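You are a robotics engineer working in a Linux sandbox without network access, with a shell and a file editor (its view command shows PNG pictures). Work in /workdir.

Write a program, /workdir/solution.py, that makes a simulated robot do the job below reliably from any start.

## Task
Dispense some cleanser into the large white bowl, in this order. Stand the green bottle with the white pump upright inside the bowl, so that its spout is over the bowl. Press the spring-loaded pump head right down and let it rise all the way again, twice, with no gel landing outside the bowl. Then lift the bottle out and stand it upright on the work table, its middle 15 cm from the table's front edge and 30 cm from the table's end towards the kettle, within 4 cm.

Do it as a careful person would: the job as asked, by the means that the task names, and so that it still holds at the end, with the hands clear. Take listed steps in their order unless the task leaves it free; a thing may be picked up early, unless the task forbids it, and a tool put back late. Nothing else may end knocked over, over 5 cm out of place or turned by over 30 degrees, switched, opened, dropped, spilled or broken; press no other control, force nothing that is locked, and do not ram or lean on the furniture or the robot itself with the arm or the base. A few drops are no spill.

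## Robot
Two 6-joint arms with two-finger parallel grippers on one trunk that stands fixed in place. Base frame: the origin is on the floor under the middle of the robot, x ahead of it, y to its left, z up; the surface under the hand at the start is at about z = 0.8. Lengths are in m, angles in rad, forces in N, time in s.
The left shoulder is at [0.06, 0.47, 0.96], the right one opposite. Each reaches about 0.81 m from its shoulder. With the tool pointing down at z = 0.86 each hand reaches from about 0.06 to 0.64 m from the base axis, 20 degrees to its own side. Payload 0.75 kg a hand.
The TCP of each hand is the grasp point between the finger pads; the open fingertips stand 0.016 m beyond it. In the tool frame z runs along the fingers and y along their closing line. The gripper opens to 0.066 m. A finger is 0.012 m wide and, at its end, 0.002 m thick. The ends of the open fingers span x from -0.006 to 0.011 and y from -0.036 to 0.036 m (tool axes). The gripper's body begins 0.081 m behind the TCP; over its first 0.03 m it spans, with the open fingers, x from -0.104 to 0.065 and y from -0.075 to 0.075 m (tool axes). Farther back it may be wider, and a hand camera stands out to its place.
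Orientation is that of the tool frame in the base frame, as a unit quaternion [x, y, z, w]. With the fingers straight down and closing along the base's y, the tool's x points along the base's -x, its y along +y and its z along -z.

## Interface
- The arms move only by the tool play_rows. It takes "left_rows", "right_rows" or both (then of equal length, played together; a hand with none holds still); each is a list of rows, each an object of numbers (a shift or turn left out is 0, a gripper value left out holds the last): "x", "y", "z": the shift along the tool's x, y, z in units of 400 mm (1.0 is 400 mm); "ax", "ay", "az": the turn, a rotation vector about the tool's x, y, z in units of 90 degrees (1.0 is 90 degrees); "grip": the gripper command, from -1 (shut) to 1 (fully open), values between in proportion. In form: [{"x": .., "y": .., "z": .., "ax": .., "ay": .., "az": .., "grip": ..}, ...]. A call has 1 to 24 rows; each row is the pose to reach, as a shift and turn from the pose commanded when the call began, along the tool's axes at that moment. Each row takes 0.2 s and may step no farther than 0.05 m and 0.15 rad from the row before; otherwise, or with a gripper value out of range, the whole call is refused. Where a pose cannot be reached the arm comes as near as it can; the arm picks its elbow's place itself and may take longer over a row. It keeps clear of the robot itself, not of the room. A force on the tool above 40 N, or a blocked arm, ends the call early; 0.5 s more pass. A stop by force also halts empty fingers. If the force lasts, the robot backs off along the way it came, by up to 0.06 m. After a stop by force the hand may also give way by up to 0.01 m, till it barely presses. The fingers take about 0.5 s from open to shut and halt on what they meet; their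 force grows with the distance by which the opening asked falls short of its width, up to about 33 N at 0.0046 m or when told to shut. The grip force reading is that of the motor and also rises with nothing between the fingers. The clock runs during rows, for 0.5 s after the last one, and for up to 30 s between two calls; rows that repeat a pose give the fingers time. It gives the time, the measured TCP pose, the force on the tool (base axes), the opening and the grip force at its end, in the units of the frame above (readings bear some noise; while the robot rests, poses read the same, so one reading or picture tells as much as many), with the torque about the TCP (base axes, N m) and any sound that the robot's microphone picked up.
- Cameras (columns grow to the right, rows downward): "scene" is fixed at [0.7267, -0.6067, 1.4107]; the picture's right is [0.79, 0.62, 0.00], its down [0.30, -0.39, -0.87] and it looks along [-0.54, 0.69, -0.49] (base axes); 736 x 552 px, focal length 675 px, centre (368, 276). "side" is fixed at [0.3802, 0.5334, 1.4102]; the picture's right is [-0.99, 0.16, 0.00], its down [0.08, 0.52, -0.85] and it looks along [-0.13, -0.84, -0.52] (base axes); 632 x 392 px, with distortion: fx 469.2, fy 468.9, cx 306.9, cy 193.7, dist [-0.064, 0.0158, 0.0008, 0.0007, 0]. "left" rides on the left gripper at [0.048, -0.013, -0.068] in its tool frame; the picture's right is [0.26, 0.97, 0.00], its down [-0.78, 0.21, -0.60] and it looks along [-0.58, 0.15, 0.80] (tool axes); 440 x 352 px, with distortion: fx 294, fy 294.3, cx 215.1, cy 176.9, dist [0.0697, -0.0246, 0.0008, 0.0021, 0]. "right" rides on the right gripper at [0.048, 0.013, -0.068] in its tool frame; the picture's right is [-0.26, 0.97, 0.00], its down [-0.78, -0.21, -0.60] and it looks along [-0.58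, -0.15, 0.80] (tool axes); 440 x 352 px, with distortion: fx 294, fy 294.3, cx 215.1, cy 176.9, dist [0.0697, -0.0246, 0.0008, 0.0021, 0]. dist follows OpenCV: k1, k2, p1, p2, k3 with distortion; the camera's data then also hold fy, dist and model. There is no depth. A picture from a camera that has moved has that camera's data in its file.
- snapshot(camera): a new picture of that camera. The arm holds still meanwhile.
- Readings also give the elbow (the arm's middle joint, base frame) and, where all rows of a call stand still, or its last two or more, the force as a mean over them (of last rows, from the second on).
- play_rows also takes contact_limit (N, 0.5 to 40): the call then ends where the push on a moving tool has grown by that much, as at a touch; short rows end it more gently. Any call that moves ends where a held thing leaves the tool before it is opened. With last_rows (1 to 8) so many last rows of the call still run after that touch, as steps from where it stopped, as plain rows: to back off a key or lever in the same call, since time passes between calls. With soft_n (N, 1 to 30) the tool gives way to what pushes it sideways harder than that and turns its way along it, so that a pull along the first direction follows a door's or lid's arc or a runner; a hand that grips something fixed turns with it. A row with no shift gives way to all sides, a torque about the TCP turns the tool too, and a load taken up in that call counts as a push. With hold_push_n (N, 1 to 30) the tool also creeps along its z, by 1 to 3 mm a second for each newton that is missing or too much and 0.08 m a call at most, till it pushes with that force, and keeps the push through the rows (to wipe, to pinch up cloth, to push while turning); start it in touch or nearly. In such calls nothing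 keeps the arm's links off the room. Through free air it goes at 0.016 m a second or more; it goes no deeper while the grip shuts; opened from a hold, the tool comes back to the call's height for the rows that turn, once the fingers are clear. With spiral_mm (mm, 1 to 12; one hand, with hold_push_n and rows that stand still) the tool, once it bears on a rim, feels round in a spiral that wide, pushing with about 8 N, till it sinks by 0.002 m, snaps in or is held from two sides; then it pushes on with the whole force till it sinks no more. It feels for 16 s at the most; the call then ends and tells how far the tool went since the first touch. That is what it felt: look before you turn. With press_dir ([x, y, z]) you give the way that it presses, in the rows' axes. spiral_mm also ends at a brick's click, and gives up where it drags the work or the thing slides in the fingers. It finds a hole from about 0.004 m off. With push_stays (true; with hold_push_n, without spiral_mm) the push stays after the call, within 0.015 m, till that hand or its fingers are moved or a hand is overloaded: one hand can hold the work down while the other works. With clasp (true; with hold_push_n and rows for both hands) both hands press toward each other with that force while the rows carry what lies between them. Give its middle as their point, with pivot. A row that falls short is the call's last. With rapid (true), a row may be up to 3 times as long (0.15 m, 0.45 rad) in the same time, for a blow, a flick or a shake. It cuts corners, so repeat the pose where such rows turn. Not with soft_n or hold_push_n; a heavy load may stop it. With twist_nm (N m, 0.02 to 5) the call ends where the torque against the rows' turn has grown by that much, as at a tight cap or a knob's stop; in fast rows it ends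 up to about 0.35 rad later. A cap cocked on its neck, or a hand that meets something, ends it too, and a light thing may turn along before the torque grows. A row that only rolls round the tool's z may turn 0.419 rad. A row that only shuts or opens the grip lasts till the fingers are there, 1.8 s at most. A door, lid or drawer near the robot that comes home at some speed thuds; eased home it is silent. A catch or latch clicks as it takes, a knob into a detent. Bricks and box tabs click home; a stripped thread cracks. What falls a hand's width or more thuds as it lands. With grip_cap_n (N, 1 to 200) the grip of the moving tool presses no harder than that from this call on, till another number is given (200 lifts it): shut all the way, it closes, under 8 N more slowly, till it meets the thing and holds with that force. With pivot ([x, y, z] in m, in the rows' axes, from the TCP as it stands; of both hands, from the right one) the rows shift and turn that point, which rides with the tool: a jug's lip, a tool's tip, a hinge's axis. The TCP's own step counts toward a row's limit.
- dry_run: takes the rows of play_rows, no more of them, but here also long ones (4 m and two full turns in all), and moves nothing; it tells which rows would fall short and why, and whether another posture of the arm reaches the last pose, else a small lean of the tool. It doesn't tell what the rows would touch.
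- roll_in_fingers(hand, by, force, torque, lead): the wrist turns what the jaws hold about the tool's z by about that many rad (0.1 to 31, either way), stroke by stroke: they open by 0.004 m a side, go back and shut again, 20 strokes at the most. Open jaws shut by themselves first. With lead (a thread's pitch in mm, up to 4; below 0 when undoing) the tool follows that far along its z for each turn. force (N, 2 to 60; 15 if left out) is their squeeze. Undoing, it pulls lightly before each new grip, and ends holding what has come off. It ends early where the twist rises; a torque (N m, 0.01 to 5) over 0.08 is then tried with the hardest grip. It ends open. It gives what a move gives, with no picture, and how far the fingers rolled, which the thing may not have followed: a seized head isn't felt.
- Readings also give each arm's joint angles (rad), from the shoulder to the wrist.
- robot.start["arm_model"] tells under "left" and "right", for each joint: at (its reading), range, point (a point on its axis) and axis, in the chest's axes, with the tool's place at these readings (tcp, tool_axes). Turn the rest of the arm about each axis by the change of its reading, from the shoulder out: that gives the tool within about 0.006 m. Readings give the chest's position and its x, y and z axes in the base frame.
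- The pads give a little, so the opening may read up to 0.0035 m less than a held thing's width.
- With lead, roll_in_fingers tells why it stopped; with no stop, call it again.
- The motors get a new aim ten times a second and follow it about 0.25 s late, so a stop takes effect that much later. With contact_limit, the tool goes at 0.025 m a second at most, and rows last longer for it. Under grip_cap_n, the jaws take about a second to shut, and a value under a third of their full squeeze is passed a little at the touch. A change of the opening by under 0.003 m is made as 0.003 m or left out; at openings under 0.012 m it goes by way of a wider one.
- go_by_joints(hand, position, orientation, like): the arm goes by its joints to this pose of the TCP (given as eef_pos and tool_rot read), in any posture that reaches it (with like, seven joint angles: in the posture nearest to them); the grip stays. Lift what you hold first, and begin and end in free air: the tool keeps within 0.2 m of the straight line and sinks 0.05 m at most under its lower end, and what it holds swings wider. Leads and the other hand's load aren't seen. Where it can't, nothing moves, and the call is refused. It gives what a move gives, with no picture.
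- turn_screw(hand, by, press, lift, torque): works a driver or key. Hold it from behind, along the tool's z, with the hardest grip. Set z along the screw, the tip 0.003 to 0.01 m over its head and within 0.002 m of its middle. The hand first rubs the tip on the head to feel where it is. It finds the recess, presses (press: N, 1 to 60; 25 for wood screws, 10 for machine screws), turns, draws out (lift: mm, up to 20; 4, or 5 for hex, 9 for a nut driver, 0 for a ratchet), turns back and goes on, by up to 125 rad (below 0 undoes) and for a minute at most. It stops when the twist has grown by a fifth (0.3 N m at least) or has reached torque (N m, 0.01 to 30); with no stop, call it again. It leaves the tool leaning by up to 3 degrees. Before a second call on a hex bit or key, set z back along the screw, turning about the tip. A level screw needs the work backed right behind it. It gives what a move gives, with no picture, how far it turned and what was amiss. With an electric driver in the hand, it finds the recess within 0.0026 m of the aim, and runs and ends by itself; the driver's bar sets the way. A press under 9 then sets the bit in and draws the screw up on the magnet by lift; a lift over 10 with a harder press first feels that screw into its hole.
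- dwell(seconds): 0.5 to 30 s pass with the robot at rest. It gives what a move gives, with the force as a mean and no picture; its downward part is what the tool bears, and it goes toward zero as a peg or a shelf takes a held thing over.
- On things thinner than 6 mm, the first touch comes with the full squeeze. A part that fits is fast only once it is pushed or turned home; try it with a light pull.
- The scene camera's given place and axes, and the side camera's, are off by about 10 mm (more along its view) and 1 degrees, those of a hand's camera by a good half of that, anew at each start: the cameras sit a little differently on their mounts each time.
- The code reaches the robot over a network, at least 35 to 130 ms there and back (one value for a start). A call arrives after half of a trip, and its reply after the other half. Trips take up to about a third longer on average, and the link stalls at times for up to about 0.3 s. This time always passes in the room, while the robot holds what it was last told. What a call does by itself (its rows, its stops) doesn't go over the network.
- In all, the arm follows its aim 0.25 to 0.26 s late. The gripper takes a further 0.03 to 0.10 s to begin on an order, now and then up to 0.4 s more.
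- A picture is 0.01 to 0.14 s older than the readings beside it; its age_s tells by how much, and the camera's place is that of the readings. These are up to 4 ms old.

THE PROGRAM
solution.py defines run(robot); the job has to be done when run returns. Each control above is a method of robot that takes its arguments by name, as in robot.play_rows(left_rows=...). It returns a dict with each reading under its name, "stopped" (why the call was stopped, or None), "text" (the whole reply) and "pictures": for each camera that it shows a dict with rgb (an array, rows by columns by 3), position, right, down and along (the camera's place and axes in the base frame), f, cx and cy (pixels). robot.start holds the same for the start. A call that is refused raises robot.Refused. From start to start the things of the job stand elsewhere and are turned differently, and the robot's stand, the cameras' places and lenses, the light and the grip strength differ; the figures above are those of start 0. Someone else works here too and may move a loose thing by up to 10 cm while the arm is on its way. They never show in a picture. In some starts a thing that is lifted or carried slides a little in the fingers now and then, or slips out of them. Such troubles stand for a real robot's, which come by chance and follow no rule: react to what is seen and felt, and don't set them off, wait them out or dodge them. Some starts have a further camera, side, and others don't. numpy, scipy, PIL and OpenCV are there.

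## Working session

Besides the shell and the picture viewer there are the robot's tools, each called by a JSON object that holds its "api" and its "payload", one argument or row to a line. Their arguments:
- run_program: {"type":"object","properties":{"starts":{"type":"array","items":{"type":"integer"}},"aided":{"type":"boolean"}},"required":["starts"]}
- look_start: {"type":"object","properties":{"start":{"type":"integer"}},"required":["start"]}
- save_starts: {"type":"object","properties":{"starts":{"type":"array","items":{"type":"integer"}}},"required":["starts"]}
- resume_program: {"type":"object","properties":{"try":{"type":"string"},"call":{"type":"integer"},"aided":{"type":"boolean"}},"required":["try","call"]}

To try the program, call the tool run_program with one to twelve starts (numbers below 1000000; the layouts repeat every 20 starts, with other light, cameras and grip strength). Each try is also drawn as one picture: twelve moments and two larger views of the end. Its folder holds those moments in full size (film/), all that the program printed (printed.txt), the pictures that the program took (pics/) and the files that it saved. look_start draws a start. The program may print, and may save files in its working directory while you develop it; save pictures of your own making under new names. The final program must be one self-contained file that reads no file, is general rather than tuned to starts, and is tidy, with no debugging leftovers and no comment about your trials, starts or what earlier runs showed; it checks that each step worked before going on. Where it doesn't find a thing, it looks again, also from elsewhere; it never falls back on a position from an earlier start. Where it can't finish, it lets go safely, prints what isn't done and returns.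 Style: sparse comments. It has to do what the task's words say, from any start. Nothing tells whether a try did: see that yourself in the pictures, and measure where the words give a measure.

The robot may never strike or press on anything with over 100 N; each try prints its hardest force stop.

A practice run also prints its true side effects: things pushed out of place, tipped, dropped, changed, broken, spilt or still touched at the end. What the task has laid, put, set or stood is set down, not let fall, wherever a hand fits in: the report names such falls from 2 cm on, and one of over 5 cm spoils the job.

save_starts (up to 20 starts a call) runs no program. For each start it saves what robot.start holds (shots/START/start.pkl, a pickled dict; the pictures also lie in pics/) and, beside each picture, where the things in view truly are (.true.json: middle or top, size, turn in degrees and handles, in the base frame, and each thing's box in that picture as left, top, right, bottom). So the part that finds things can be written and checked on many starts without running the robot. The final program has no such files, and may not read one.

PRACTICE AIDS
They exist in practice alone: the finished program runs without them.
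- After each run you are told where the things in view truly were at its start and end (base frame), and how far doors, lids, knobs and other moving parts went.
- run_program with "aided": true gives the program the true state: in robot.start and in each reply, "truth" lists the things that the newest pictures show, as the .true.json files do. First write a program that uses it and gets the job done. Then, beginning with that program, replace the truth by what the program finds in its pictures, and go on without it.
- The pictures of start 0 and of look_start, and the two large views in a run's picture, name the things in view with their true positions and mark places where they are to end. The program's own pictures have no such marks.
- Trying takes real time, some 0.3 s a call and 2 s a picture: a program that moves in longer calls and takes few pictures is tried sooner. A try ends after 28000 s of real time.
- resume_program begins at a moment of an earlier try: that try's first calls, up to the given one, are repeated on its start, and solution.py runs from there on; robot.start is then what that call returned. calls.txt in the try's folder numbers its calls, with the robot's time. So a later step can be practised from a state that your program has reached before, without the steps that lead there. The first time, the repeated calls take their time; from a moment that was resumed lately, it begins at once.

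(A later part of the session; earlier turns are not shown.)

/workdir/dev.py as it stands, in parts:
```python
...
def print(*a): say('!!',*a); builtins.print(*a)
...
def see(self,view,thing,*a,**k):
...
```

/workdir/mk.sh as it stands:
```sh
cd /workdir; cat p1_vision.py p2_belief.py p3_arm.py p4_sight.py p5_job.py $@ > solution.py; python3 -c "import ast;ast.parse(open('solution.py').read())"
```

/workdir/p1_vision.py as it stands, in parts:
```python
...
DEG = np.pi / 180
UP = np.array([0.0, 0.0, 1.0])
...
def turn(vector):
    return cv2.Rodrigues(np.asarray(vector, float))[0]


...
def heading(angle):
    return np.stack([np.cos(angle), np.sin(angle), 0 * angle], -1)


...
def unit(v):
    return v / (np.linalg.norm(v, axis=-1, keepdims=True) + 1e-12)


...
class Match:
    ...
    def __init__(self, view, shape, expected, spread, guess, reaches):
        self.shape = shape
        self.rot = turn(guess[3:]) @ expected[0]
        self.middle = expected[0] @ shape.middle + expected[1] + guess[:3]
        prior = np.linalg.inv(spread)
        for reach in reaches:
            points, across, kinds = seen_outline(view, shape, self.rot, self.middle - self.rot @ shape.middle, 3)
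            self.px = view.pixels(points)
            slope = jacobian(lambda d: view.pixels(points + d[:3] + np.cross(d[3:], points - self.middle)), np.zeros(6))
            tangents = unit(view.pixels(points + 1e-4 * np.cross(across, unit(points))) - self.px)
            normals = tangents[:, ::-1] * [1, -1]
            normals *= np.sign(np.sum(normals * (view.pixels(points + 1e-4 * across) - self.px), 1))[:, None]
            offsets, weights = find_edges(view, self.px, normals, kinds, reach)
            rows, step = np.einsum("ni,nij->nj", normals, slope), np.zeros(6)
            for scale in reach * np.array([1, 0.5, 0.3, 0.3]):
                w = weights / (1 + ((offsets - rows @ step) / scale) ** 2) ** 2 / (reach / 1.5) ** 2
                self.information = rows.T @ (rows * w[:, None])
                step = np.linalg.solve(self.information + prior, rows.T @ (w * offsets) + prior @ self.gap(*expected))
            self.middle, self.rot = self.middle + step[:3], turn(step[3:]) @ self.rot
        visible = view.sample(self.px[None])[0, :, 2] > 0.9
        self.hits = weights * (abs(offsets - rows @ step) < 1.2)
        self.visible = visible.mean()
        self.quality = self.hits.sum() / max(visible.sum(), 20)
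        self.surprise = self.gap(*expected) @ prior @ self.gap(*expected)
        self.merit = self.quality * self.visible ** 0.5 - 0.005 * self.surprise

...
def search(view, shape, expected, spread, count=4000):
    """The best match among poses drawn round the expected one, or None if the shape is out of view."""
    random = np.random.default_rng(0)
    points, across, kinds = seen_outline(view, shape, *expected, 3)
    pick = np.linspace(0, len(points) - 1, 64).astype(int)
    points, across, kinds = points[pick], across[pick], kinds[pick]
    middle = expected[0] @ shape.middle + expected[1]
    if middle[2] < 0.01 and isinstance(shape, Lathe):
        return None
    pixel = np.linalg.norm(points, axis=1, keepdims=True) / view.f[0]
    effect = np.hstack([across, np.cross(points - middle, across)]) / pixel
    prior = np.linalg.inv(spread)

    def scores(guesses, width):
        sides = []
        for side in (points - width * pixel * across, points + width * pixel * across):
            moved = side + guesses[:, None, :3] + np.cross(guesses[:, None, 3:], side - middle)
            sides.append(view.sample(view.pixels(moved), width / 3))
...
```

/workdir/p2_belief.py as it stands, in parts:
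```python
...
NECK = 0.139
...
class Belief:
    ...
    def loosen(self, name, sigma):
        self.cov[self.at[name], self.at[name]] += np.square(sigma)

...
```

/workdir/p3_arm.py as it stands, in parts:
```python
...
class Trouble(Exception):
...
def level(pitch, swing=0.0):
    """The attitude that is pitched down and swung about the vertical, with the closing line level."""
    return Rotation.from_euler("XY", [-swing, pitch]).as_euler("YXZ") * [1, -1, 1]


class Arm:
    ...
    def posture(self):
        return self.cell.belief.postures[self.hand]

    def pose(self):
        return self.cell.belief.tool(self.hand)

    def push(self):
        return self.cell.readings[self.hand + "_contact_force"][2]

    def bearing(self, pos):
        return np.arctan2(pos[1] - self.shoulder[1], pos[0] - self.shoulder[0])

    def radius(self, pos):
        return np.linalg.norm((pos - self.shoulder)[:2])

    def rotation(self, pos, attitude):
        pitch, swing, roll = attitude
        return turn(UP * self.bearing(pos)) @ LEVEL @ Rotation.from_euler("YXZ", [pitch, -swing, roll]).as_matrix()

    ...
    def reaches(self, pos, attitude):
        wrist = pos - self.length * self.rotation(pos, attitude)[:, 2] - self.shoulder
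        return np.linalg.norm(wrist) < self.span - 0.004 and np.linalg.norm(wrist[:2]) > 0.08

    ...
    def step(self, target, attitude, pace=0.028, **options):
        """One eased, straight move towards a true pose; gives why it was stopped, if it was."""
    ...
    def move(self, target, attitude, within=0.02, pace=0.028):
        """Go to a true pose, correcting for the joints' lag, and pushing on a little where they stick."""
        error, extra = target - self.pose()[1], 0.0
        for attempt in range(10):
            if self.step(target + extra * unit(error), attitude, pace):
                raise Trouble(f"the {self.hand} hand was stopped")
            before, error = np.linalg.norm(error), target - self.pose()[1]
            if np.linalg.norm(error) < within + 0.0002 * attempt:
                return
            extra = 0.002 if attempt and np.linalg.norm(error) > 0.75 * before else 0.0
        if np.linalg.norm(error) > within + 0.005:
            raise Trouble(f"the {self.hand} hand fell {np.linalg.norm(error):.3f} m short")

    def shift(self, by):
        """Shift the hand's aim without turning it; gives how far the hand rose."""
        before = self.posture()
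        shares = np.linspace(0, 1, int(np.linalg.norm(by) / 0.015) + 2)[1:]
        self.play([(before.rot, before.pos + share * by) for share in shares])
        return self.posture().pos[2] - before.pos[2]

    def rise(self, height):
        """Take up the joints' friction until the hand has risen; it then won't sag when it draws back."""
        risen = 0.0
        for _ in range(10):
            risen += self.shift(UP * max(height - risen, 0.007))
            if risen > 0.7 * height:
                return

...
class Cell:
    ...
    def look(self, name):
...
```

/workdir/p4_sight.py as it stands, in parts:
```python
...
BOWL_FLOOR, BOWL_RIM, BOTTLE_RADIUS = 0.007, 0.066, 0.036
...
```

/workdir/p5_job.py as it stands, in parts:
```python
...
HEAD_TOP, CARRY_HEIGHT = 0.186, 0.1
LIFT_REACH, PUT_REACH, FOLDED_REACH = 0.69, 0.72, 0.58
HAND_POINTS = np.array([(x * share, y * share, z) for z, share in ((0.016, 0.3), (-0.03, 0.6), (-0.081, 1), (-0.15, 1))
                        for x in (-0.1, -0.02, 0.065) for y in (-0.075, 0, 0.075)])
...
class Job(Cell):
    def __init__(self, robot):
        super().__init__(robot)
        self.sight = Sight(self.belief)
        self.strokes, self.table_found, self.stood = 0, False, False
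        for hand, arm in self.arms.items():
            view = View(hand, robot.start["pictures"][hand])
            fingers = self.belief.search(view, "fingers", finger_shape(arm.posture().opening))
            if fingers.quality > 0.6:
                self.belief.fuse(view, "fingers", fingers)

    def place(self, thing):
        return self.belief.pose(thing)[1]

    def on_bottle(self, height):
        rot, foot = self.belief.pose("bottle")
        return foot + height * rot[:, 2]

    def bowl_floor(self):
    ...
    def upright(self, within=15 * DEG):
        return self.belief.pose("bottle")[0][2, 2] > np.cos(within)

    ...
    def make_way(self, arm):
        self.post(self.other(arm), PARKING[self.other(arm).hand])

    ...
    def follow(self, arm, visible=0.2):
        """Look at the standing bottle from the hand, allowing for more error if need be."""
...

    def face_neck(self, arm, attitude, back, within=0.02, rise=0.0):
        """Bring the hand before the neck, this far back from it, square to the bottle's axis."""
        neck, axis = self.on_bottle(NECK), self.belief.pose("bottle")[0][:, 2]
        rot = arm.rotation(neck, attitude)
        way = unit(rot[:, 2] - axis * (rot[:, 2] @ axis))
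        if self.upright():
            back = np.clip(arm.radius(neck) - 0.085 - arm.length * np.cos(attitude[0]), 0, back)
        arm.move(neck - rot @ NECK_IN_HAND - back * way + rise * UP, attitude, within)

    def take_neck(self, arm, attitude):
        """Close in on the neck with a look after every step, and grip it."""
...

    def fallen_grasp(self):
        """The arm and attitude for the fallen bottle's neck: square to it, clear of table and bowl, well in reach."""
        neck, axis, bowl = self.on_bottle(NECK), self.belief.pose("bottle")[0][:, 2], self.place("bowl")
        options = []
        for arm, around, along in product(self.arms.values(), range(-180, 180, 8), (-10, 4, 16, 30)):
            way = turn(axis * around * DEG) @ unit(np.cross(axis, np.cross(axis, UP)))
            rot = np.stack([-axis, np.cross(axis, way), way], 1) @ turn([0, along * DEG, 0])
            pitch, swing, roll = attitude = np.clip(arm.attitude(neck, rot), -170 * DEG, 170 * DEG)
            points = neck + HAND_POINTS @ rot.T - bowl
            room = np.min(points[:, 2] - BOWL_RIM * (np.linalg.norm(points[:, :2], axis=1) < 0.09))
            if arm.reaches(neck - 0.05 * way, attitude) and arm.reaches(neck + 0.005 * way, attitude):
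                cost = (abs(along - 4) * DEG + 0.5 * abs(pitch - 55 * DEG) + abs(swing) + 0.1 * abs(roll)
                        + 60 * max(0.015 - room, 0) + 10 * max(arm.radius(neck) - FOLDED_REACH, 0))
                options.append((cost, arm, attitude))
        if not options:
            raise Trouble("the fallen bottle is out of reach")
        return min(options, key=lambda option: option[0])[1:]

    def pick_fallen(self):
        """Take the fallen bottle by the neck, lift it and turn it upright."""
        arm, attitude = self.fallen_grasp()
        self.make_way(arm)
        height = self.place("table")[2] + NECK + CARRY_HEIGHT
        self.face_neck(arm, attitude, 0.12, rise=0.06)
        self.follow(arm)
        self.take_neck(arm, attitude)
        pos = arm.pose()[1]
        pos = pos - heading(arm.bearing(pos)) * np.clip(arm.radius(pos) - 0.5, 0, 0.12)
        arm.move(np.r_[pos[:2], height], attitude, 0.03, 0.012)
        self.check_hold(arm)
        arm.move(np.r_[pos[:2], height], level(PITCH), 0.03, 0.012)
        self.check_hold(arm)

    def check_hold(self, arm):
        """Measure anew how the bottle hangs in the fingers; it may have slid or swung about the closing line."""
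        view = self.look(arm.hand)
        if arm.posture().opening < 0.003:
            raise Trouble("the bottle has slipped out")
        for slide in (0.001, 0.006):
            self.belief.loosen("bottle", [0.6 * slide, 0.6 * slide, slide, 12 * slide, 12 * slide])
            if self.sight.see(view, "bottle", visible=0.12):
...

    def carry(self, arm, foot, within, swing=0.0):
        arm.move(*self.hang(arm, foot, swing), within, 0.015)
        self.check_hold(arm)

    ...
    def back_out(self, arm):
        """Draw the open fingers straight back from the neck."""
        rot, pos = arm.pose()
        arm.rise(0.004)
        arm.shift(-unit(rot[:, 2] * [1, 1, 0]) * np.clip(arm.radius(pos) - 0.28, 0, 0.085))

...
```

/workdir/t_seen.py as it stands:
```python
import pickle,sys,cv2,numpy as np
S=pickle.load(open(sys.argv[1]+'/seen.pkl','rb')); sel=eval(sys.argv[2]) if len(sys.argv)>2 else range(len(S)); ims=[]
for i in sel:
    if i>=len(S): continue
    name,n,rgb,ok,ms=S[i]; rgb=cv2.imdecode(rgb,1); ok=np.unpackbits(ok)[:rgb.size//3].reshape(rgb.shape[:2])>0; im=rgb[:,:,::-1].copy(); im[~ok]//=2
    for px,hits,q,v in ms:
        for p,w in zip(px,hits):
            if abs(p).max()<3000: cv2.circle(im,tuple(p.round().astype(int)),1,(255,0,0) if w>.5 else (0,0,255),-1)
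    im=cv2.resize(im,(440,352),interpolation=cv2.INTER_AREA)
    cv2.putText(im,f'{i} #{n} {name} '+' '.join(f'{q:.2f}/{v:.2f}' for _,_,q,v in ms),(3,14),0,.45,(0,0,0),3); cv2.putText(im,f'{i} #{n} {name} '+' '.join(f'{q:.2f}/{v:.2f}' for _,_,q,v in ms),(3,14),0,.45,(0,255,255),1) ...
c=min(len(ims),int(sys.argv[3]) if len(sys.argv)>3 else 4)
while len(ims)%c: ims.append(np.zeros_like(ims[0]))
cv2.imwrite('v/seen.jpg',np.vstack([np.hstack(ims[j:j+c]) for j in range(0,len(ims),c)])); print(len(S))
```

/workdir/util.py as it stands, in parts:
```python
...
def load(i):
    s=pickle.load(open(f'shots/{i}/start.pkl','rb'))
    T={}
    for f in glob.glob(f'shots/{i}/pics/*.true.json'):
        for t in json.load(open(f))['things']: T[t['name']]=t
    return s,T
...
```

```bash
cd /workdir && grep -v ' d0 ' runs/017_start32/dev.txt | cut -c1-165 | head -100
```

```text
== survey
#1 187 l d159 [ 238.2  204.9 1149.9] [ 85.   0. -15.] q [-0.   1.8] F [-6. 10. -8.] 0.066  [0.567, 0.173, 0.836] 90 -0.0
#2 191 r d352 [ 242.6 -197.1 1145.6] [85.  0. 29.] q [0.  1.8] F [ 8. 12. 10.] 0.0657  [0.567, 0.173, 0.836] 90 -0.0
     FIND bowl 4 True [ 446.1 -177.9  801.8] [0. 0. 1.] spout 0 [..5]
     FIND bottle 5 False [480.    0.  801.8] [0. 0. 1.] spout 0 [..5]
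     FIND bottle 6 True [553.2 108.6 836.8] [0.23 0.97 0.  ] spout 219 [..5]
== find_table
#7 224 l d154 [ 254.6  353.6 1154.7] [100.   1. -15.] q [0. 2.] F [ 8. -6.  5.] 0.066  [0.567, 0.173, 0.836] 90 -0.0
     see [6] left table q0.93 v0.76 mis0 [279.5 393.7 801.4]  
     see [7] scene table q1.00 v1.00 mis1 [278.3 392.5 801.3]  
     MISS [8] side table q0.65 v0.40 mis-1 [278.3 392.5 801.3]  
== pick_fallen
#11 228 r d160 [ 252.  -359.3 1160.2] [100.  -0.  14.] q [0.  2.1] F [10.  6.  8.] 0.0657  [0.567, 0.173, 0.836] 90 -0.0
#12 233 l d350 [ 554.4  257.1 1022.2] [ 78.  -1. -98.] q [0.  1.4] F [-19.   8.  -6.] 0.066  [0.567, 0.173, 0.836] 90 -0.0
     see [9] left bottle q0.78 v0.41 mis1 [553.3 110.  837.8] [13.5 55.7] spout 216
== take_neck
#14 235 l d97 [573.8 251.3 954.6] [ 76.  -0. -99.] q [0.  1.2] F [ 1. -2. 23.] 0.0654  [0.567, 0.173, 0.836] 90 -0.0
#15 236 l d28 [573.9 250.8 954.7] [ 75.  -0. -99.] q [0.  1.2] F [-8.  3. -2.] 0.066 stopped in row 3 (left hand): the force on the tool passed its [0.567, 0.173, 0.
!! Trouble: the left hand was stopped
== recover
== withdraw
== back_out
#18 239 l d7 [572.7 251.6 957.7] [ 76.  -0. -99.] q [0.  1.2] F [-12.   6.  -6.] 0.066  [0.567, 0.173, 0.836] 90 -0.0
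#19 240 l d7 [572.8 251.3 963.1] [ 76.  -0. -99.] q [0.  1.2] F [-12.   5.  -7.] 0.066  [0.567, 0.173, 0.836] 90 -0.0
#20 241 l d85 [498.4 284.1 959.6] [ 77.  -0. -99.] q [0.  1.1] F [16. -7.  2.] 0.066  [0.567, 0.173, 0.836] 90 -0.0
== withdraw
#21 247 l d120 [ 494.4  288.1 1085.6] [77.  1. -0.] q [0.  1.5] F [-9.  3. -9.] 0.066  [0.567, 0.173, 0.836] 90 -0.0
== survey
#23 251 l d277 [ 241.2  197.7 1145.1] [ 86.   3. -15.] q [-0.   1.8] F [ 1. -1. -8.] 0.066  [0.567, 0.173, 0.836] 90 -0.0
#24 254 r d161 [ 240.1 -200.4 1147.3] [86. -1. 29.] q [-0.   1.8] F [ -6. -12. -11.] 0.0657  [0.567, 0.173, 0.836] 90 -0.0
     FIND bowl 4 True [ 443.5 -177.4  801.2] [0. 0. 1.] spout 216 [..13]
     FIND bottle 5 False [551.4 110.5 838.1] [ 0.24  0.97 -0.  ] spout 216 [..13]
     FIND bottle 6 True [551.9 110.6 836.9] [0.23 0.97 0.  ] spout 219 [..13]
== pick_fallen
#29 287 r d161 [ 254.8 -356.  1159.6] [100.  -0.  15.] q [0.  2.1] F [7. 5. 5.] 0.0657  [0.567, 0.173, 0.836] 90 -0.0
#30 292 l d342 [ 544.8  252.2 1023. ] [ 78.  -1. -96.] q [0.1 1.4] F [-19.   8.  -6.] 0.066  [0.567, 0.173, 0.836] 90 -0.0
#31 293 l d11 [ 555.9  251.8 1018.8] [ 78.  -1. -99.] q [0.  1.4] F [-22.   9.  -8.] 0.066  [0.567, 0.173, 0.836] 90 -0.0
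     see [14] left bottle q0.77 v0.45 mis1 [551.8 110.6 836.9] [13.6 55.7] spout 216
== take_neck
#33 296 l d93 [570.2 251.4 939.5] [ 78.  -1. -99.] q [0.  1.2] F [ 1. -2. 13.] 0.0657  [0.567, 0.173, 0.836] 90 -0.0
#34 296 l d13 [566.8 253.6 921.5] [ 80.  -0. -99.] q [0.  1.2] F [ 0. -1.  7.] 0.0657  [0.567, 0.173, 0.836] 90 -0.0
     see [15] left bottle q0.76 v0.44 mis1 [551.9 109.9 837.1] [13.9 55.6] spout 219
#37 299 l d32 [571.8 253.4 883.4] [ 80.  -0. -99.] q [0.  1.1] F [-17.   8.   1.] 0.0474  [0.567, 0.173, 0.836] 90 -0.0
#38 300 l d6 [576.3 251.  884.8] [ 79.  -0. -99.] q [0.  1.1] F [-20.   8.   0.] 0.0474  [0.567, 0.173, 0.836] 90 -0.0
     see [16] left bottle q0.81 v0.45 mis1 [551.7 109.6 837.6] [14.1 55.5] spout 219
#40 302 l d28 [582.8 248.  864.5] [ 78.  -0. -99.] q [0.  1.1] F [-12.   5.   7.] 0.0474  [0.567, 0.173, 0.836] 90 -0.0
#41 303 l d7 [585.4 246.9 864.1] [ 78.  -0. -99.] q [0.  1.1] F [-20.   7.   8.] 0.0474  [0.567, 0.173, 0.836] 90 -0.0
#42 304 l d10 [585.9 246.6 863.9] [ 78.  -1. -99.] q [0.  1.1] F [-8.  2. 14.] 0.0474  [0.567, 0.173, 0.836] 90 -0.0
#43 305 l d10 [585.2 247.2 863.7] [ 77.  -1. -99.] q [0. 1.] F [10. -7. 20.] 0.0477  [0.567, 0.173, 0.836] 90 -0.0
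#44 306 l d9 [583.1 248.6 863.8] [ 78.  -0. -99.] q [0.  1.1] F [-7.  1. 22.] 0.0477  [0.567, 0.173, 0.836] 90 -0.0
#45 307 l d8 [582.7 248.9 863.7] [ 78.  -0. -99.] q [0.  1.1] F [-15.   5.  23.] 0.0477  [0.567, 0.173, 0.836] 90 -0.0
#46 308 l d8 [583.7 247.7 863.7] [ 78.  -0. -99.] q [0.  1.1] F [-20.   6.  27.] 0.0477  [0.567, 0.173, 0.836] 90 -0.0
#47 309 l d8 [584.4 247.3 863.6] [  78.   -0. -100.] q [0.  1.1] F [ 2. -4. 35.] 0.0477  [0.567, 0.173, 0.836] 90 -0.0
#48 310 l d9 [584.9 247.2 864.1] [ 78.  -0. -99.] q [0.  1.1] F [-8.  4. -1.] 0.0477 stopped in row 2 (left hand): the force on the tool passed its [0.567, 0.173, 0.
!! Trouble: the left hand was stopped
== recover
== withdraw
== back_out
#51 313 l d7 [584.2 247.2 863.2] [ 78.  -0. -99.] q [0.  1.1] F [-2.  0. -3.] 0.0558  [0.567, 0.173, 0.836] 90 -0.0
#52 314 l d7 [581.6 248.7 863.8] [ 79.  -0. -99.] q [0.  1.1] F [-4.  1. -7.] 0.0558  [0.567, 0.173, 0.836] 90 -0.0
#53 315 l d7 [581.6 248.4 867.6] [ 79.  -0. -99.] q [0.  1.1] F [-3.  2. -7.] 0.0558  [0.567, 0.173, 0.836] 90 -0.0
#54 316 l d85 [505.  283.4 872.2] [ 79.  -1. -99.] q [0.  0.9] F [17. -6. -4.] 0.0558  [0.551, 0.178, 0.836] 90 -0.0
== withdraw
#55 322 l d208 [ 503.6  284.7 1087.8] [79.  2. -1.] q [-0.   1.6] F [-7.  3. -7.] 0.0558  [0.517, 0.186, 0.836] 90 -0.0
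== survey
#57 326 l d283 [ 242.8  196.9 1147. ] [ 85.   3. -15.] q [-0.   1.8] F [ 6. -9.  3.] 0.0657  [0.517, 0.186, 0.836] 90 -0.0
#58 329 r d158 [ 239.3 -202.7 1147.8] [85. -1. 29.] q [-0.   1.8] F [ -5. -10.  -8.] 0.0657  [0.517, 0.186, 0.836] 90 -0.0
     FIND bowl 5 True [ 444.3 -178.6  800.9] [0. 0. 1.] spout 219 [..20]
     FIND bottle 6 False [551.7 109.6 837.6] [ 0.25  0.97 -0.01] spout 219 [..20]
     FIND bottle 6 True [502.9 121.7 837.1] [ 0.22  0.97 -0.  ] spout 141 [..20]
== pick_fallen
#63 362 r d158 [ 254.4 -354.1 1159.9] [100.  -0.  15.] q [0.  2.1] F [10.  7.  9.] 0.0657  [0.517, 0.186, 0.836] 90 -0.0
#64 367 l d312 [ 514.   262.3 1023.5] [ 86.  -2. -98.] q [0.1 1.6] F [-20.   8.  -8.] 0.0657  [0.517, 0.186, 0.836] 90 -0.0
#65 369 l d10 [ 522.   262.9 1021.1] [  86.   -2. -100.] q [0.1 1.6] F [-20.   8.  -9.] 0.0657  [0.517, 0.186, 0.836] 90 -0.0
     see [21] left bottle q0.79 v0.42 mis1 [502.4 122.  837.2] [13.4 55.7] spout 141
== take_neck
#67 371 l d94 [528.6 263.2 930.6] [  87.   -2. -101.] q [0.1 1.3] F [-12.   4.  -1.] 0.0657  [0.517, 0.186, 0.836] 90 -0.0
     see [22] left bottle q0.72 v0.44 mis1 [501.7 122.1 837.2] [13.7 55.6] spout 141
#70 374 l d43 [536.8 261.2 888.8] [  87.   -2. -101.] q [0.1 1.2] F [ 4. -2.  6.] 0.0477  [0.517, 0.186, 0.836] 90 -0.0
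#71 375 l d5 [530.4 264.1 878. ] [  88.   -2. -101.] q [0.1 1.2] F [12. -3.  2.] 0.0477  [0.517, 0.186, 0.836] 90 -0.0
#72 376 l d11 [532.1 262.3 883.4] [  88.   -2. -101.] q [0.1 1.2] F [-10.   4.  -4.] 0.0477  [0.517, 0.186, 0.836] 90 -0.0
#73 377 l d3 [531.8 261.3 882. ] [  87.   -2. -101.] q [0.1 1.2] F [20. -9. -1.] 0.0477  [0.517, 0.186, 0.836] 90 -0.0
#74 378 l d7 [532.4 262.2 884.7] [  87.   -2. -101.] q [0.1 1.2] F [14. -6. -6.] 0.0477  [0.517, 0.186, 0.836] 90 -0.0
     see [23] left bottle q0.71 v0.45 mis2 [501.6 121.8 837.4] [14.  55.6] spout 141
#76 379 l d27 [537.2 260.8 877.3] [  85.   -2. -101.] q [0.1 1.2] F [ 5. -2.  5.] 0.0477  [0.517, 0.186, 0.836] 90 -0.0
#77 380 l d20 [534.7 261.4 859.1] [  87.   -2. -101.] q [0.1 1.1] F [3. 0. 7.] 0.0477  [0.517, 0.186, 0.836] 90 -0.0
     see [24] left bottle q0.73 v0.47 mis1 [501.8 121.7 837. ] [14.  55.6] spout 141
#79 382 l d23 [534.5 261.  835.2] [  87.   -2. -101.] q [0.1 1.1] F [-6.  2.  4.] 0.0477  [0.517, 0.186, 0.836] 90 -0.0
#80 383 l d3 [535.4 259.1 834.5] [  87.   -2. -101.] q [0.1 1.1] F [-4.  4.  3.] 0.0477  [0.517, 0.186, 0.836] 90 -0.0
#81 384 l d5 [535.5 259.4 834.5] [  87.   -2. -101.] q [0.1 1.1] F [-16.   6.  -1.] 0.0477  [0.517, 0.186, 0.836] 90 -0.0
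#82 385 l d4 [536.1 259.5 836.2] [  87.   -2. -101.] q [0.1 1.1] F [-14.   4.  -1.] 0.0477  [0.517, 0.186, 0.836] 90 -0.0
     see [25] left bottle q0.85 v0.42 mis0 [501.8 121.7 836.9] [14.  55.5] spout 141
     see [26] left bottle q0.84 v0.37 mis0 [502.  121.8 836.8] [14.3 55.5] inhand [3.2 0.1 1.6] [-1.5 -1.9]
#86 392 l d204 [ 520.6  271.4 1021. ] [  89.   -2. -101.] q [0.1 1.6] F [ -2.   0. -13.] 0.0313  [0.513, 0.228, 0.949] 29 -0.0
     MISS [27] left bottle q0.20 v0.37 mis-1 [ 488.3  133.1 1020.4] [13.4 55.7] inhand [3.2 0.1 1.6] [-1.5 -1.9]
     MISS [27] left bottle q0.28 v0.36 mis-1 [ 488.3  133.1 1020.4] [13.4 55.7] inhand [3.2 0.1 1.6] [-1.5 -1.9]
maxrss MB 184 cpu 133
```

View /workdir/runs/017_start32/film.png

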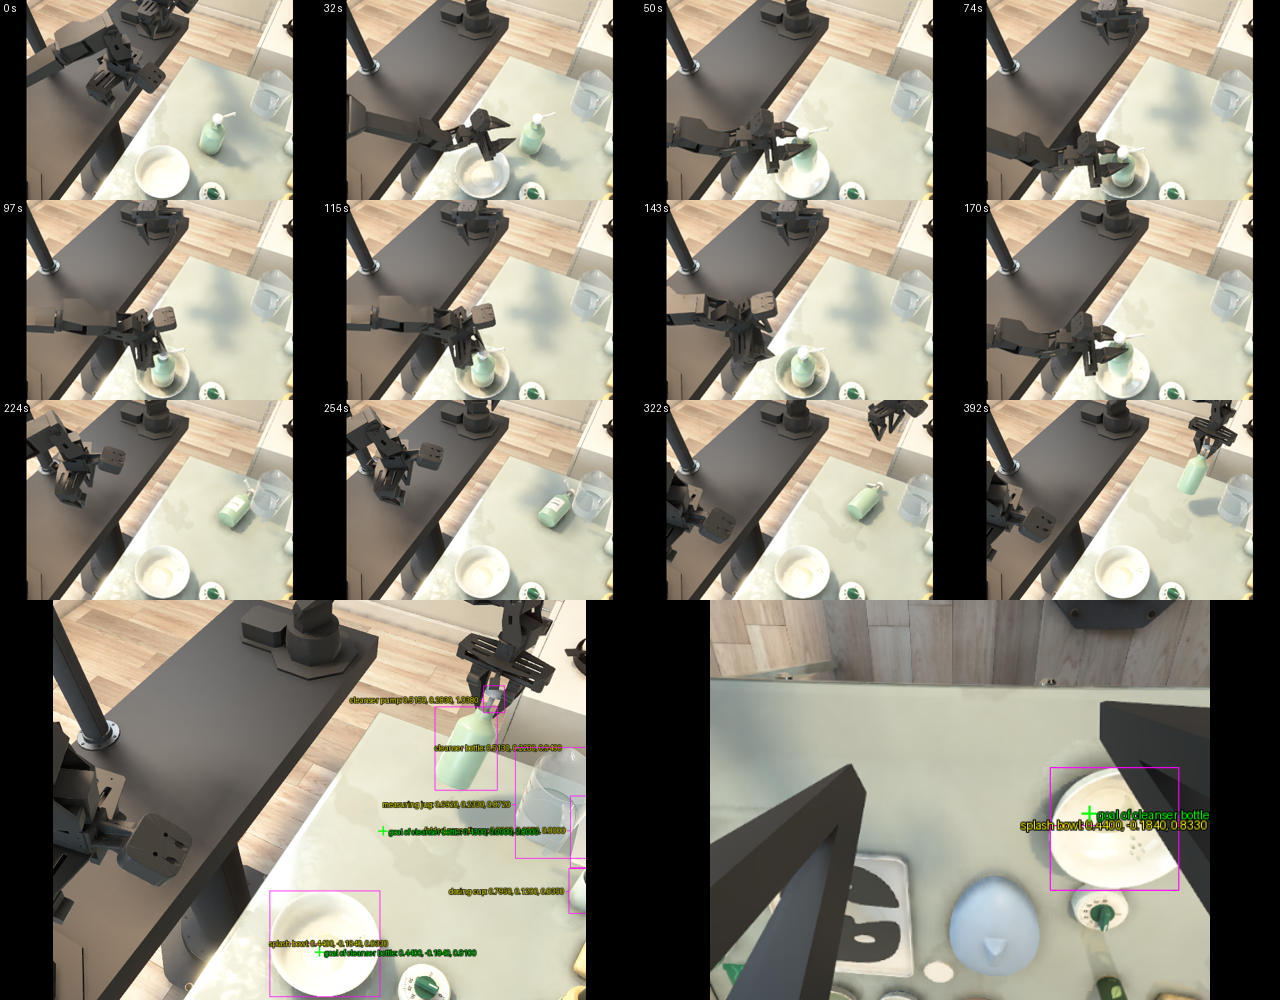

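```bash
cd /workdir && python3 - <<'E'
import pickle
S=pickle.load(open('runs/017_start32/seen.pkl','rb'))
S=[(a,b,c,d,e[-1:]) for a,b,c,d,e in S]
import os; os.makedirs('v/tmp',exist_ok=True); pickle.dump(S,open('v/tmp/seen.pkl','wb'))
E
python3 t_seen.py v/tmp "[9,24,26,27]" 4
```

```text
28
```

View /workdir/v/seen.jpg

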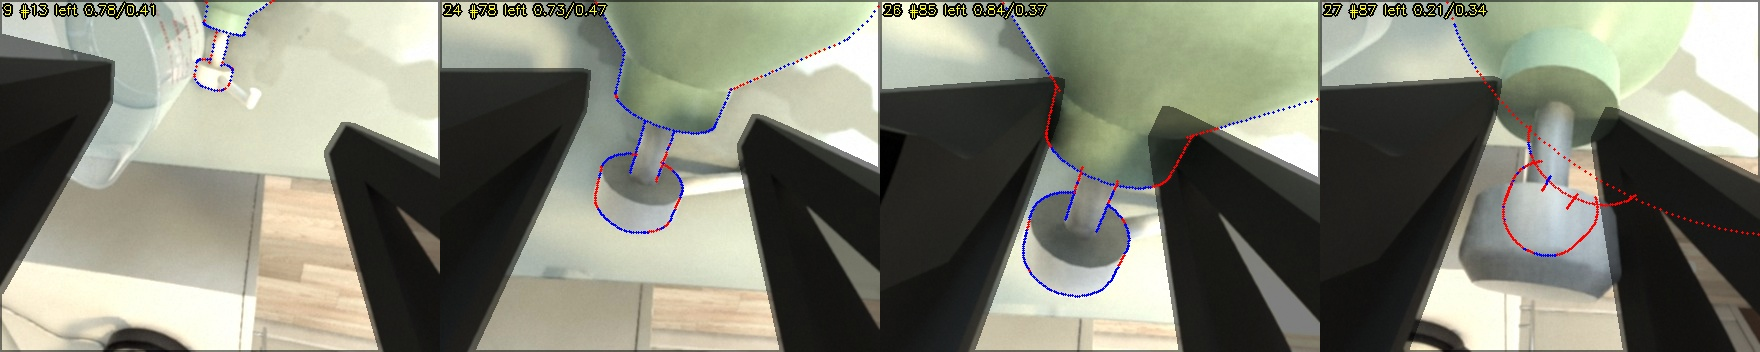

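```bash
cd /workdir && python3 - <<'E'
s=open('p1_vision.py').read()
s=s.replace('''    pick = np.linspace(0, len(points) - 1, 64).astype(int)
    points, across, kinds = points[pick], across[pick], kinds[pick]
    middle = expected[0] @ shape.middle + expected[1]
    if middle[2] < 0.01 and isinstance(shape, Lathe):
        return None
''','''    middle = expected[0] @ shape.middle + expected[1]
    if not len(points) or (middle[2] < 0.01 and isinstance(shape, Lathe)):
        return None
    pick = np.linspace(0, len(points) - 1, 64).astype(int)
    points, across, kinds = points[pick], across[pick], kinds[pick]
''')
open('p1_vision.py','w').write(s)
s=open('p3_arm.py').read()
s=s.replace("if self.step(target + extra * unit(error), attitude, pace):","if self.step(target + extra * unit(error), attitude, pace) or self.push() > 26:")
open('p3_arm.py','w').write(s)

s=open('p5_job.py').read()
old=s[s.index("    def fallen_grasp("):s.index("    def carry(")]
new='''    def fallen_grasp(self):
        """The arm and attitude for the fallen bottle's neck: square to it, from the robot's side, clear of the bowl."""
        neck, axis, bowl = self.on_bottle(NECK), self.axis(), self.place("bowl")
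        options = []
        for arm, around, along in product(self.arms.values(), range(-180, 180, 8), (-10, 4, 16, 30)):
            way = turn(axis * around * DEG) @ unit(np.cross(axis, np.cross(axis, UP)))
            rot = np.stack([-axis, np.cross(axis, way), way], 1) @ turn([0, along * DEG, 0])
            pitch, swing, roll = attitude = np.clip(arm.attitude(neck, rot), -170 * DEG, 170 * DEG)
            points = neck + HAND_POINTS @ rot.T - bowl
            room = np.min(points[:, 2] - BOWL_RIM * (np.linalg.norm(points[:, :2], axis=1) < 0.09))
            if arm.reaches(neck - 0.09 * way, attitude) and arm.reaches(neck + 0.005 * way, attitude):
                cost = (abs(along - 8) * DEG + abs(pitch - 45 * DEG) + abs(swing) + 0.1 * abs(roll)
                        + 100 * max(0.007 - room, 0) + 10 * max(arm.radius(neck) - 0.62, 0)
                        + sum(rot[:, 2] @ tried > np.cos(12 * DEG) for tried in self.tried))
                options.append((cost, arm, attitude))
        if not options:
            raise Trouble("the fallen bottle is out of reach")
        _, arm, attitude = min(options, key=lambda option: option[0])
        self.tried.append(arm.rotation(neck, attitude)[:, 2])
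        return arm, attitude

    def pick_fallen(self):
        """Take the fallen bottle by the neck and raise it on its foot: held out level, it would turn in the fingers."""
        arm, attitude = self.fallen_grasp()
        self.make_way(arm)
        self.face_neck(arm, attitude, 0.12, rise=0.05)
        self.follow(arm)
        self.take_neck(arm, attitude)
        self.tried = []
        lowest = self.place("bottle")[2] - BOTTLE_RADIUS * np.linalg.norm(self.axis()[:2])
        begin = spot = self.on_bottle(0.06)
        if np.linalg.norm((self.place("bottle") - self.place("bowl"))[:2]) < 0.07:
            spot = self.place("bowl")
        spot = spot - heading(arm.bearing(spot)) * max(arm.radius(spot) - LIFT_REACH + 0.02, 0)
        across = np.array([attitude[0], 0, np.clip(attitude[2], -90 * DEG, 90 * DEG)])
        attitudes = [*np.linspace(attitude, across, int(abs(attitude[2] - across[2]) / 0.25) + 1)[1:],
                     *np.linspace(across, level(8 * DEG), 8)[1:]]
        arm.rise(0.003)
        for share, attitude in zip(np.linspace(0, 1, len(attitudes)), attitudes):
            middle = begin + share * (spot - begin)
            (rot, pos), neck = arm.pose(), self.on_bottle(NECK)
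            axis = arm.rotation(neck, attitude) @ rot.T @ self.axis()
            foot = np.r_[(middle - 0.06 * axis)[:2], lowest + BOTTLE_RADIUS * np.linalg.norm(axis[:2])]
            arm.move(foot + NECK * axis - arm.rotation(neck, attitude) @ rot.T @ (neck - pos), attitude, 0.012, 0.012)
            self.check_hold(arm)
        self.carry(arm, np.r_[spot[:2], lowest + CARRY_HEIGHT], 0.015)

    def check_hold(self, arm):
        """Measure anew how the bottle hangs in the fingers."""
        view = self.look(arm.hand)
        for slide in (0.001, 0.006, 0.012):
            self.belief.loosen("bottle", [0.6 * slide, 0.6 * slide, slide, 12 * slide, 12 * slide])
            if arm.posture().opening > 0.003 and self.sight.see(view, "bottle", visible=0.12):
                return
        raise Trouble("the bottle has left its place in the fingers")

    def hang(self, arm, foot, swing=0.0):
        """The hand's place and attitude that hold the bottle upright with its foot there."""
        rot, pos = arm.pose()
        axis = rot.T @ self.axis()
        attitude = level(np.clip(np.arcsin(-axis[2]), 4 * DEG, 40 * DEG), swing)
        attitude[2] += np.clip(np.arctan2(axis[1], -axis[0]), -0.2, 0.2)
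        return foot - arm.rotation(foot, attitude) @ rot.T @ (self.place("bottle") - pos), attitude

'''
s=s.replace(old,new)
s=s.replace('''    def on_bottle(self, height):
        rot, foot = self.belief.pose("bottle")
        return foot + height * rot[:, 2]
''','''    def axis(self):
        return self.belief.pose("bottle")[0][:, 2]

    def on_bottle(self, height):
        return self.place("bottle") + height * self.axis()
''')
s=s.replace('self.belief.pose("bottle")[0][2, 2] > np.cos(within)','self.axis()[2] > np.cos(within)')
s=s.replace('''        neck, axis = self.on_bottle(NECK), self.belief.pose("bottle")[0][:, 2]
        rot = arm.rotation(neck, attitude)
        way = unit(rot[:, 2] - axis * (rot[:, 2] @ axis))
''','''        neck = self.on_bottle(NECK)
        rot = arm.rotation(neck, attitude)
''').replace("back * way + rise * UP","back * self.square(rot) + rise * UP")
s=s.replace('''    def face_neck(''','''    def square(self, rot):
        """The way of the fingers, made square to the bottle's axis."""
        return unit(rot[:, 2] - self.axis() * (rot[:, 2] @ self.axis()))

    def face_neck(''').replace('''"""Bring the hand before the neck, this far back from it, square to the bottle's axis."""
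        ''','')
s=s.replace("arm.shift(-unit(rot[:, 2] * [1, 1, 0]) * np.clip","arm.shift(-self.square(rot) * np.clip")
s=s.replace("self.strokes, self.table_found, self.stood = 0, False, False","self.strokes, self.table_found, self.stood, self.tried = 0, False, False, []")
open('p5_job.py','w').write(s)
E
sh mk.sh dev.py res.py
```

```text
(no output)
```

{"api": "resume_program", "payload": {
  "try": "015_start32",
  "call": 159,
  "aided": true
}}

```text
start 32: the program ran to its end; ended at 382 s after 93 calls; force stops 0; side effects: none; picture: runs/018_start32/film.png
truly, at the start (base frame, m): cleanser bottle middle [0.533, -0.002, 0.871], turned 49.0 degrees; splash bowl middle [0.44, -0.184, 0.833], turned -81.0 degrees; cleanser pump middle [0.539, 0.004, 0.975], slid to -0.0 (shut 0.0, open 0.013); work table top [0.658, -0.269, 0.8], turned -180.0 degrees; timer dial middle [0.605, -0.165, 0.837], turned to 0.0 degrees (shut 0.0, open 180.0); wind-up timer middle [0.605, -0.165, 0.814], turned -90.0 degrees
truly, at the end (base frame, m): cleanser bottle middle [0.43, 0.085, 0.871], turned 139.0 degrees; splash bowl middle [0.44, -0.184, 0.833], turned -81.0 degrees; cleanser pump middle [0.423, 0.09, 0.975], slid to -0.0 (shut 0.0, open 0.013); work table top [0.658, -0.269, 0.8], turned -180.0 degrees
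truly, parts that move: cleanser pump slides from 0 (shut) to 13 (open) mm: -0 at the start, -0 to -0 on the way, -0 at the end; timer dial turns from 0 (shut) to 180 (open) degrees: 0 at the start, 0 to 0 on the way, 0 at the end; work table brush drawer slides from 0 (shut) to 328 (open) mm: 0 at the start, 0 to 0 on the way, 0 at the end; mist pump slides from 0 (shut) to 6 (open) mm: -0 at the start, -0 to -0 on the way, -0 at the end
Done: pumped twice into the bowl, and the bottle stands at its place.
```

```bash
cd /workdir && grep -v ' d0 ' runs/018_start32/dev.txt | sed -n '/pick_fallen/,/set_down/p' | cut -c1-150 | head -70
```

```text
== pick_fallen
#23 302 r d316 [ 247.6 -357.6 1159.3] [101.  -0.  15.] q [0.  2.1] F [10.  8. 10.] 0.0657  [0.567, 0.173, 0.836] 90 -0.0
#24 307 l d328 [499.  259.3 987.2] [ 45.   3. -97.] q [-0.2  0.4] F [ 2. -0.  7.] 0.066  [0.567, 0.173, 0.836] 90 -0.0
     see [17] left bottle q0.84 v0.50 mis1 [553.  102.5 838.7] [13.5 55.7] spout 216
== take_neck
#26 310 l d88 [522.2 257.4 898.6] [ 46.   3. -98.] q [-0.5  0.2] F [-8.  4.  5.] 0.066  [0.567, 0.173, 0.836] 90 -0.0
     see [18] left bottle q0.67 v0.46 mis1 [552.3 104.5 838.2] [13.9 55.6] spout 219
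#29 312 l d39 [550.  251.  873.6] [ 45.   3. -99.] q [-0.8  0.1] F [-10.   5.   5.] 0.048  [0.567, 0.173, 0.836] 90 -0.0
     see [19] left bottle q0.69 v0.47 mis1 [551.8 105.  838.6] [14.  55.5] spout 216
#31 314 l d31 [571.6 248.4 852.2] [ 45.   3. -98.] q [-0.9  0.1] F [-9.  5.  8.] 0.048  [0.567, 0.173, 0.836] 90 -0.0
     see [20] left bottle q0.78 v0.47 mis1 [551.8 105.3 838.7] [14.2 55.5] spout 216
#33 316 l d21 [585.  242.5 838.1] [ 45.   3. -98.] q [-1.   0.1] F [-9.  4.  8.] 0.048  [0.567, 0.173, 0.836] 90 -0.0
     see [21] left bottle q0.81 v0.43 mis0 [551.7 105.5 838.8] [14.2 55.5] spout 216
     see [22] left bottle q0.70 v0.37 mis0 [552.4 106.1 838.7] [13.9 55.6] inhand [2.2 0.3 0.1] [-0.7 -2.3]
#37 320 l d7 [586.4 243.3 836.3] [ 46.   3. -98.] q [-0.9  0.1] F [-1.  2.  1.] 0.0285  [0.568, 0.174, 0.836] 90 -0.0
#38 320 l d7 [585.1 244.  836.1] [ 46.   3. -98.] q [-0.8  0.1] F [ 3.  1. -5.] 0.0285  [0.567, 0.174, 0.836] 90 -0.0
#39 321 l d7 [583.7 244.7 836.4] [ 47.   3. -98.] q [-0.7  0.1] F [ 3.  0. -8.] 0.0285  [0.565, 0.175, 0.836] 90 -0.0
#40 322 l d7 [581.8 246.  837.4] [ 48.   3. -98.] q [-0.6  0.1] F [  4.  -1. -12.] 0.0285  [0.564, 0.177, 0.836] 90 -0.0
#41 323 l d7 [580.9 246.7 842. ] [ 48.   3. -97.] q [-0.5  0.2] F [  3.  -1. -12.] 0.0288  [0.564, 0.177, 0.838] 88 -0.0
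#42 324 l d39 [606.2 231.9 875.1] [ 40.   1. -78.] q [-0.4  0. ] F [-6.  5. -3.] 0.0285  [0.577, 0.169, 0.854] 73 -0.0
     MISS [23] left bottle q0.84 v0.37 mis57 [538.4 111.3 846.2] [27.5 48.9] inhand [2.2 0.3 0.1] [-0.7 -2.3]
     see [23] left bottle q0.83 v0.37 mis3 [551.4 107.2 835.5] [21.8 50.4] inhand [ 2.9  0.3 -0.7] [-0.6 -9.8]
#44 328 l d24 [608.  225.1 896.4] [ 34.  -1. -65.] q [-0.3 -0.1] F [16. -9. -9.] 0.0288  [0.573, 0.169, 0.863] 63 -0.0
     see [24] left bottle q0.73 v0.37 mis2 [542.3 115.4 833.6] [25.8 44.2] inhand [ 3.4  0.3 -0.9] [ -0.8 -10.6]
#47 332 l d25 [604.7 217.4 919.6] [ 30.   0. -51.] q [ 0.  -0.1] F [16. -6. -9.] 0.0285  [0.57, 0.172, 0.872] 50 -0.0
     see [25] left bottle q0.65 v0.37 mis0 [539.6 128.6 828.7] [25.6 35.9] inhand [ 3.4  0.4 -0.8] [ -0.9 -10.9]
#49 334 l d23 [600.9 203.6 935.7] [ 23.  -0. -39.] q [ 0.  -0.3] F [16. -7. -8.] 0.0285  [0.57, 0.169, 0.877] 38 -0.0
     see [26] left bottle q0.74 v0.37 mis0 [544.6 135.3 823.8] [22.1 27.6] inhand [ 3.2  0.3 -0.6] [ -0.7 -11.1]
#51 337 l d20 [591.1 190.9 946.5] [ 18.  -0. -26.] q [ 0.  -0.4] F [14. -8. -8.] 0.0285  [0.568, 0.168, 0.879] 25 -0.0
     see [27] left bottle q0.71 v0.37 mis0 [549.5 144.9 817.7] [16.3 18.7] inhand [ 3.1  0.2 -0.6] [ -0.7 -11.1]
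#53 339 l d19 [578.5 177.1 954.8] [ 13.  -0. -13.] q [ 0.  -0.5] F [13. -6. -8.] 0.0285  [0.567, 0.165, 0.882] 12 -0.0
     see [28] left bottle q0.72 v0.37 mis0 [559.1 153.3 815.3] [7.3 9.8] inhand [ 3.1  0.2 -0.6] [ -0.7 -11.1]
#55 342 l d20 [563.4 165.5 966.2] [ 6. -0. -1.] q [ 0.  -0.7] F [ 4. -1.  4.] 0.0285  [0.567, 0.163, 0.892] 5 -0.0
#56 343 l d20 [562.1 164.6 947.5] [ 8. -0.  0.] q [ 0.  -0.7] F [-7.  6.  3.] 0.0285  [0.564, 0.165, 0.873] 4 -0.0
     see [29] left bottle q0.65 v0.37 mis0 [570.3 162.5 804.8] [-3.6  1.1] inhand [ 2.8  0.2 -0.2] [ -0.7 -11.1]
#58 346 l d98 [ 566.6  163.6 1013. ] [14. -0. -0.] q [ 0.  -0.3] F [  0.  -0. -15.] 0.0285  [0.562, 0.167, 0.939] 3 -0.0
#59 347 l d31 [ 568.2  161.5 1045.5] [12. -0. -1.] q [ 0.  -0.3] F [ -0.  -2. -15.] 0.0285  [0.565, 0.163, 0.971] 1 -0.0
     see [30] left bottle q0.74 v0.37 mis0 [566.  162.1 902.7] [ 0.5 -0.1] inhand [ 2.9  0.2 -0.2] [ -0.7 -11.2]
== put
#61 351 l d157 [ 432.3   86.5 1051. ] [10. -0.  0.] q [ 0.  -0.4] F [ 12. -12.  -7.] 0.0285  [0.432, 0.088, 0.977] 2 -0.0
     see [31] left bottle q0.66 v0.37 mis0 [434.3  87.1 908.4] [-1.1  0.1] inhand [ 2.7  0.2 -0.2] [ -0.7 -11.1]
#63 354 l d67 [ 431.8   84.6 1004.1] [ 9. -0. -1.] q [ 0.  -0.6] F [ 2. -0.  4.] 0.0285  [0.432, 0.084, 0.93] 2 -0.0
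#64 355 l d21 [431.   83.  985.7] [11. -0. -1.] q [ 0.  -0.6] F [1. 1. 2.] 0.0285  [0.429, 0.084, 0.911] 0 -0.0
     see [32] left bottle q0.76 v0.37 mis0 [429.8  82.3 842.6] [0.2 0.7] inhand [ 2.9  0.3 -0.3] [ -0.7 -11.1]
== set_down
```

```bash
cd /workdir && grep FIND runs/018_start32/dev.txt | cut -c1-110 | head -9; python3 - <<'E'
import re,glob,numpy as np
for f in sorted(glob.glob('runs/01[2-5]_*/dev.txt')):
    prev=None
    for l in open(f):
        if l.startswith('== pick'): prev=None
        m=re.search(r' see .*inhand \[(.*?)\] \[(.*?)\]',l)
        if m:
            v=np.array((m[1]+' '+m[2]).split(),float)
            if prev is not None and (np.abs(v-prev)[:3].max()>1.5 or np.abs(v-prev)[3:].max()>2.5): print(f[5:16],prev,'->',v)
            prev=v
E
```

```text
     FIND bowl 4 True [ 445.5 -187.9  801.7] [0. 0. 1.] spout 0 [..5]
     FIND bottle 5 False [480.    0.  801.6] [0. 0. 1.] spout 0 [..5]
     FIND bottle 6 False [480.    0.  801.6] [0. 0. 1.] spout 0 [..5]
     FIND bottle 12 False [480.    0.  801.6] [0. 0. 1.] spout 0 [..5]
     FIND bottle 7 False [480.    0.  801.6] [0. 0. 1.] spout 0 [..9]
     FIND bottle 6 False [480.    0.  801.6] [0. 0. 1.] spout 0 [..9]
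     FIND bottle 12 False [480.    0.  801.6] [0. 0. 1.] spout 0 [..9]
     FIND bottle 6 False [480.    0.  801.6] [0. 0. 1.] spout 0 [..13]
     FIND bottle 6 True [553.9  99.3 838.4] [ 0.23  0.97 -0.01] spout 219 [..13]
013_start29 [  2.3   0.   -4.3  -0.3 -11.9] -> [  4.6   0.   -4.4   0.2 -11.6]
013_start29 [  4.5  -0.3  -4.7  -0.7 -12.5] -> [  9.1   0.2  -4.1  -0.6 -11.5]
014_start25 [  2.1   0.    2.    0.3 -13.1] -> [  3.3  -0.1  -0.2   0.2 -14.9]
014_start35 [  3.9  -0.2   2.9   0.9 -13. ] -> [  6.2  -0.3  -1.3   0.4 -15.4]
015_start25 [  3.    0.2   1.3  -0.3 -12.9] -> [  6.4   0.5  -2.3   0.2 -17.7]
015_start26 [  3.4   0.1   0.9   0.1 -14. ] -> [  6.1   0.3  -2.7  -0.6 -17. ]
015_start26 [  5.2   0.1  -1.6  -0.8 -13. ] -> [  7.1  -0.1  -2.8  -0.7 -15. ]
015_start26 [  7.1  -0.1  -2.8  -0.7 -15. ] -> [ 11.7  -0.1  -2.8   0.4 -15.3]
015_start26 [  5.8   0.1  -2.3  -0.5 -13.9] -> [  9.3  -0.   -1.4  -0.6 -13.5]
```

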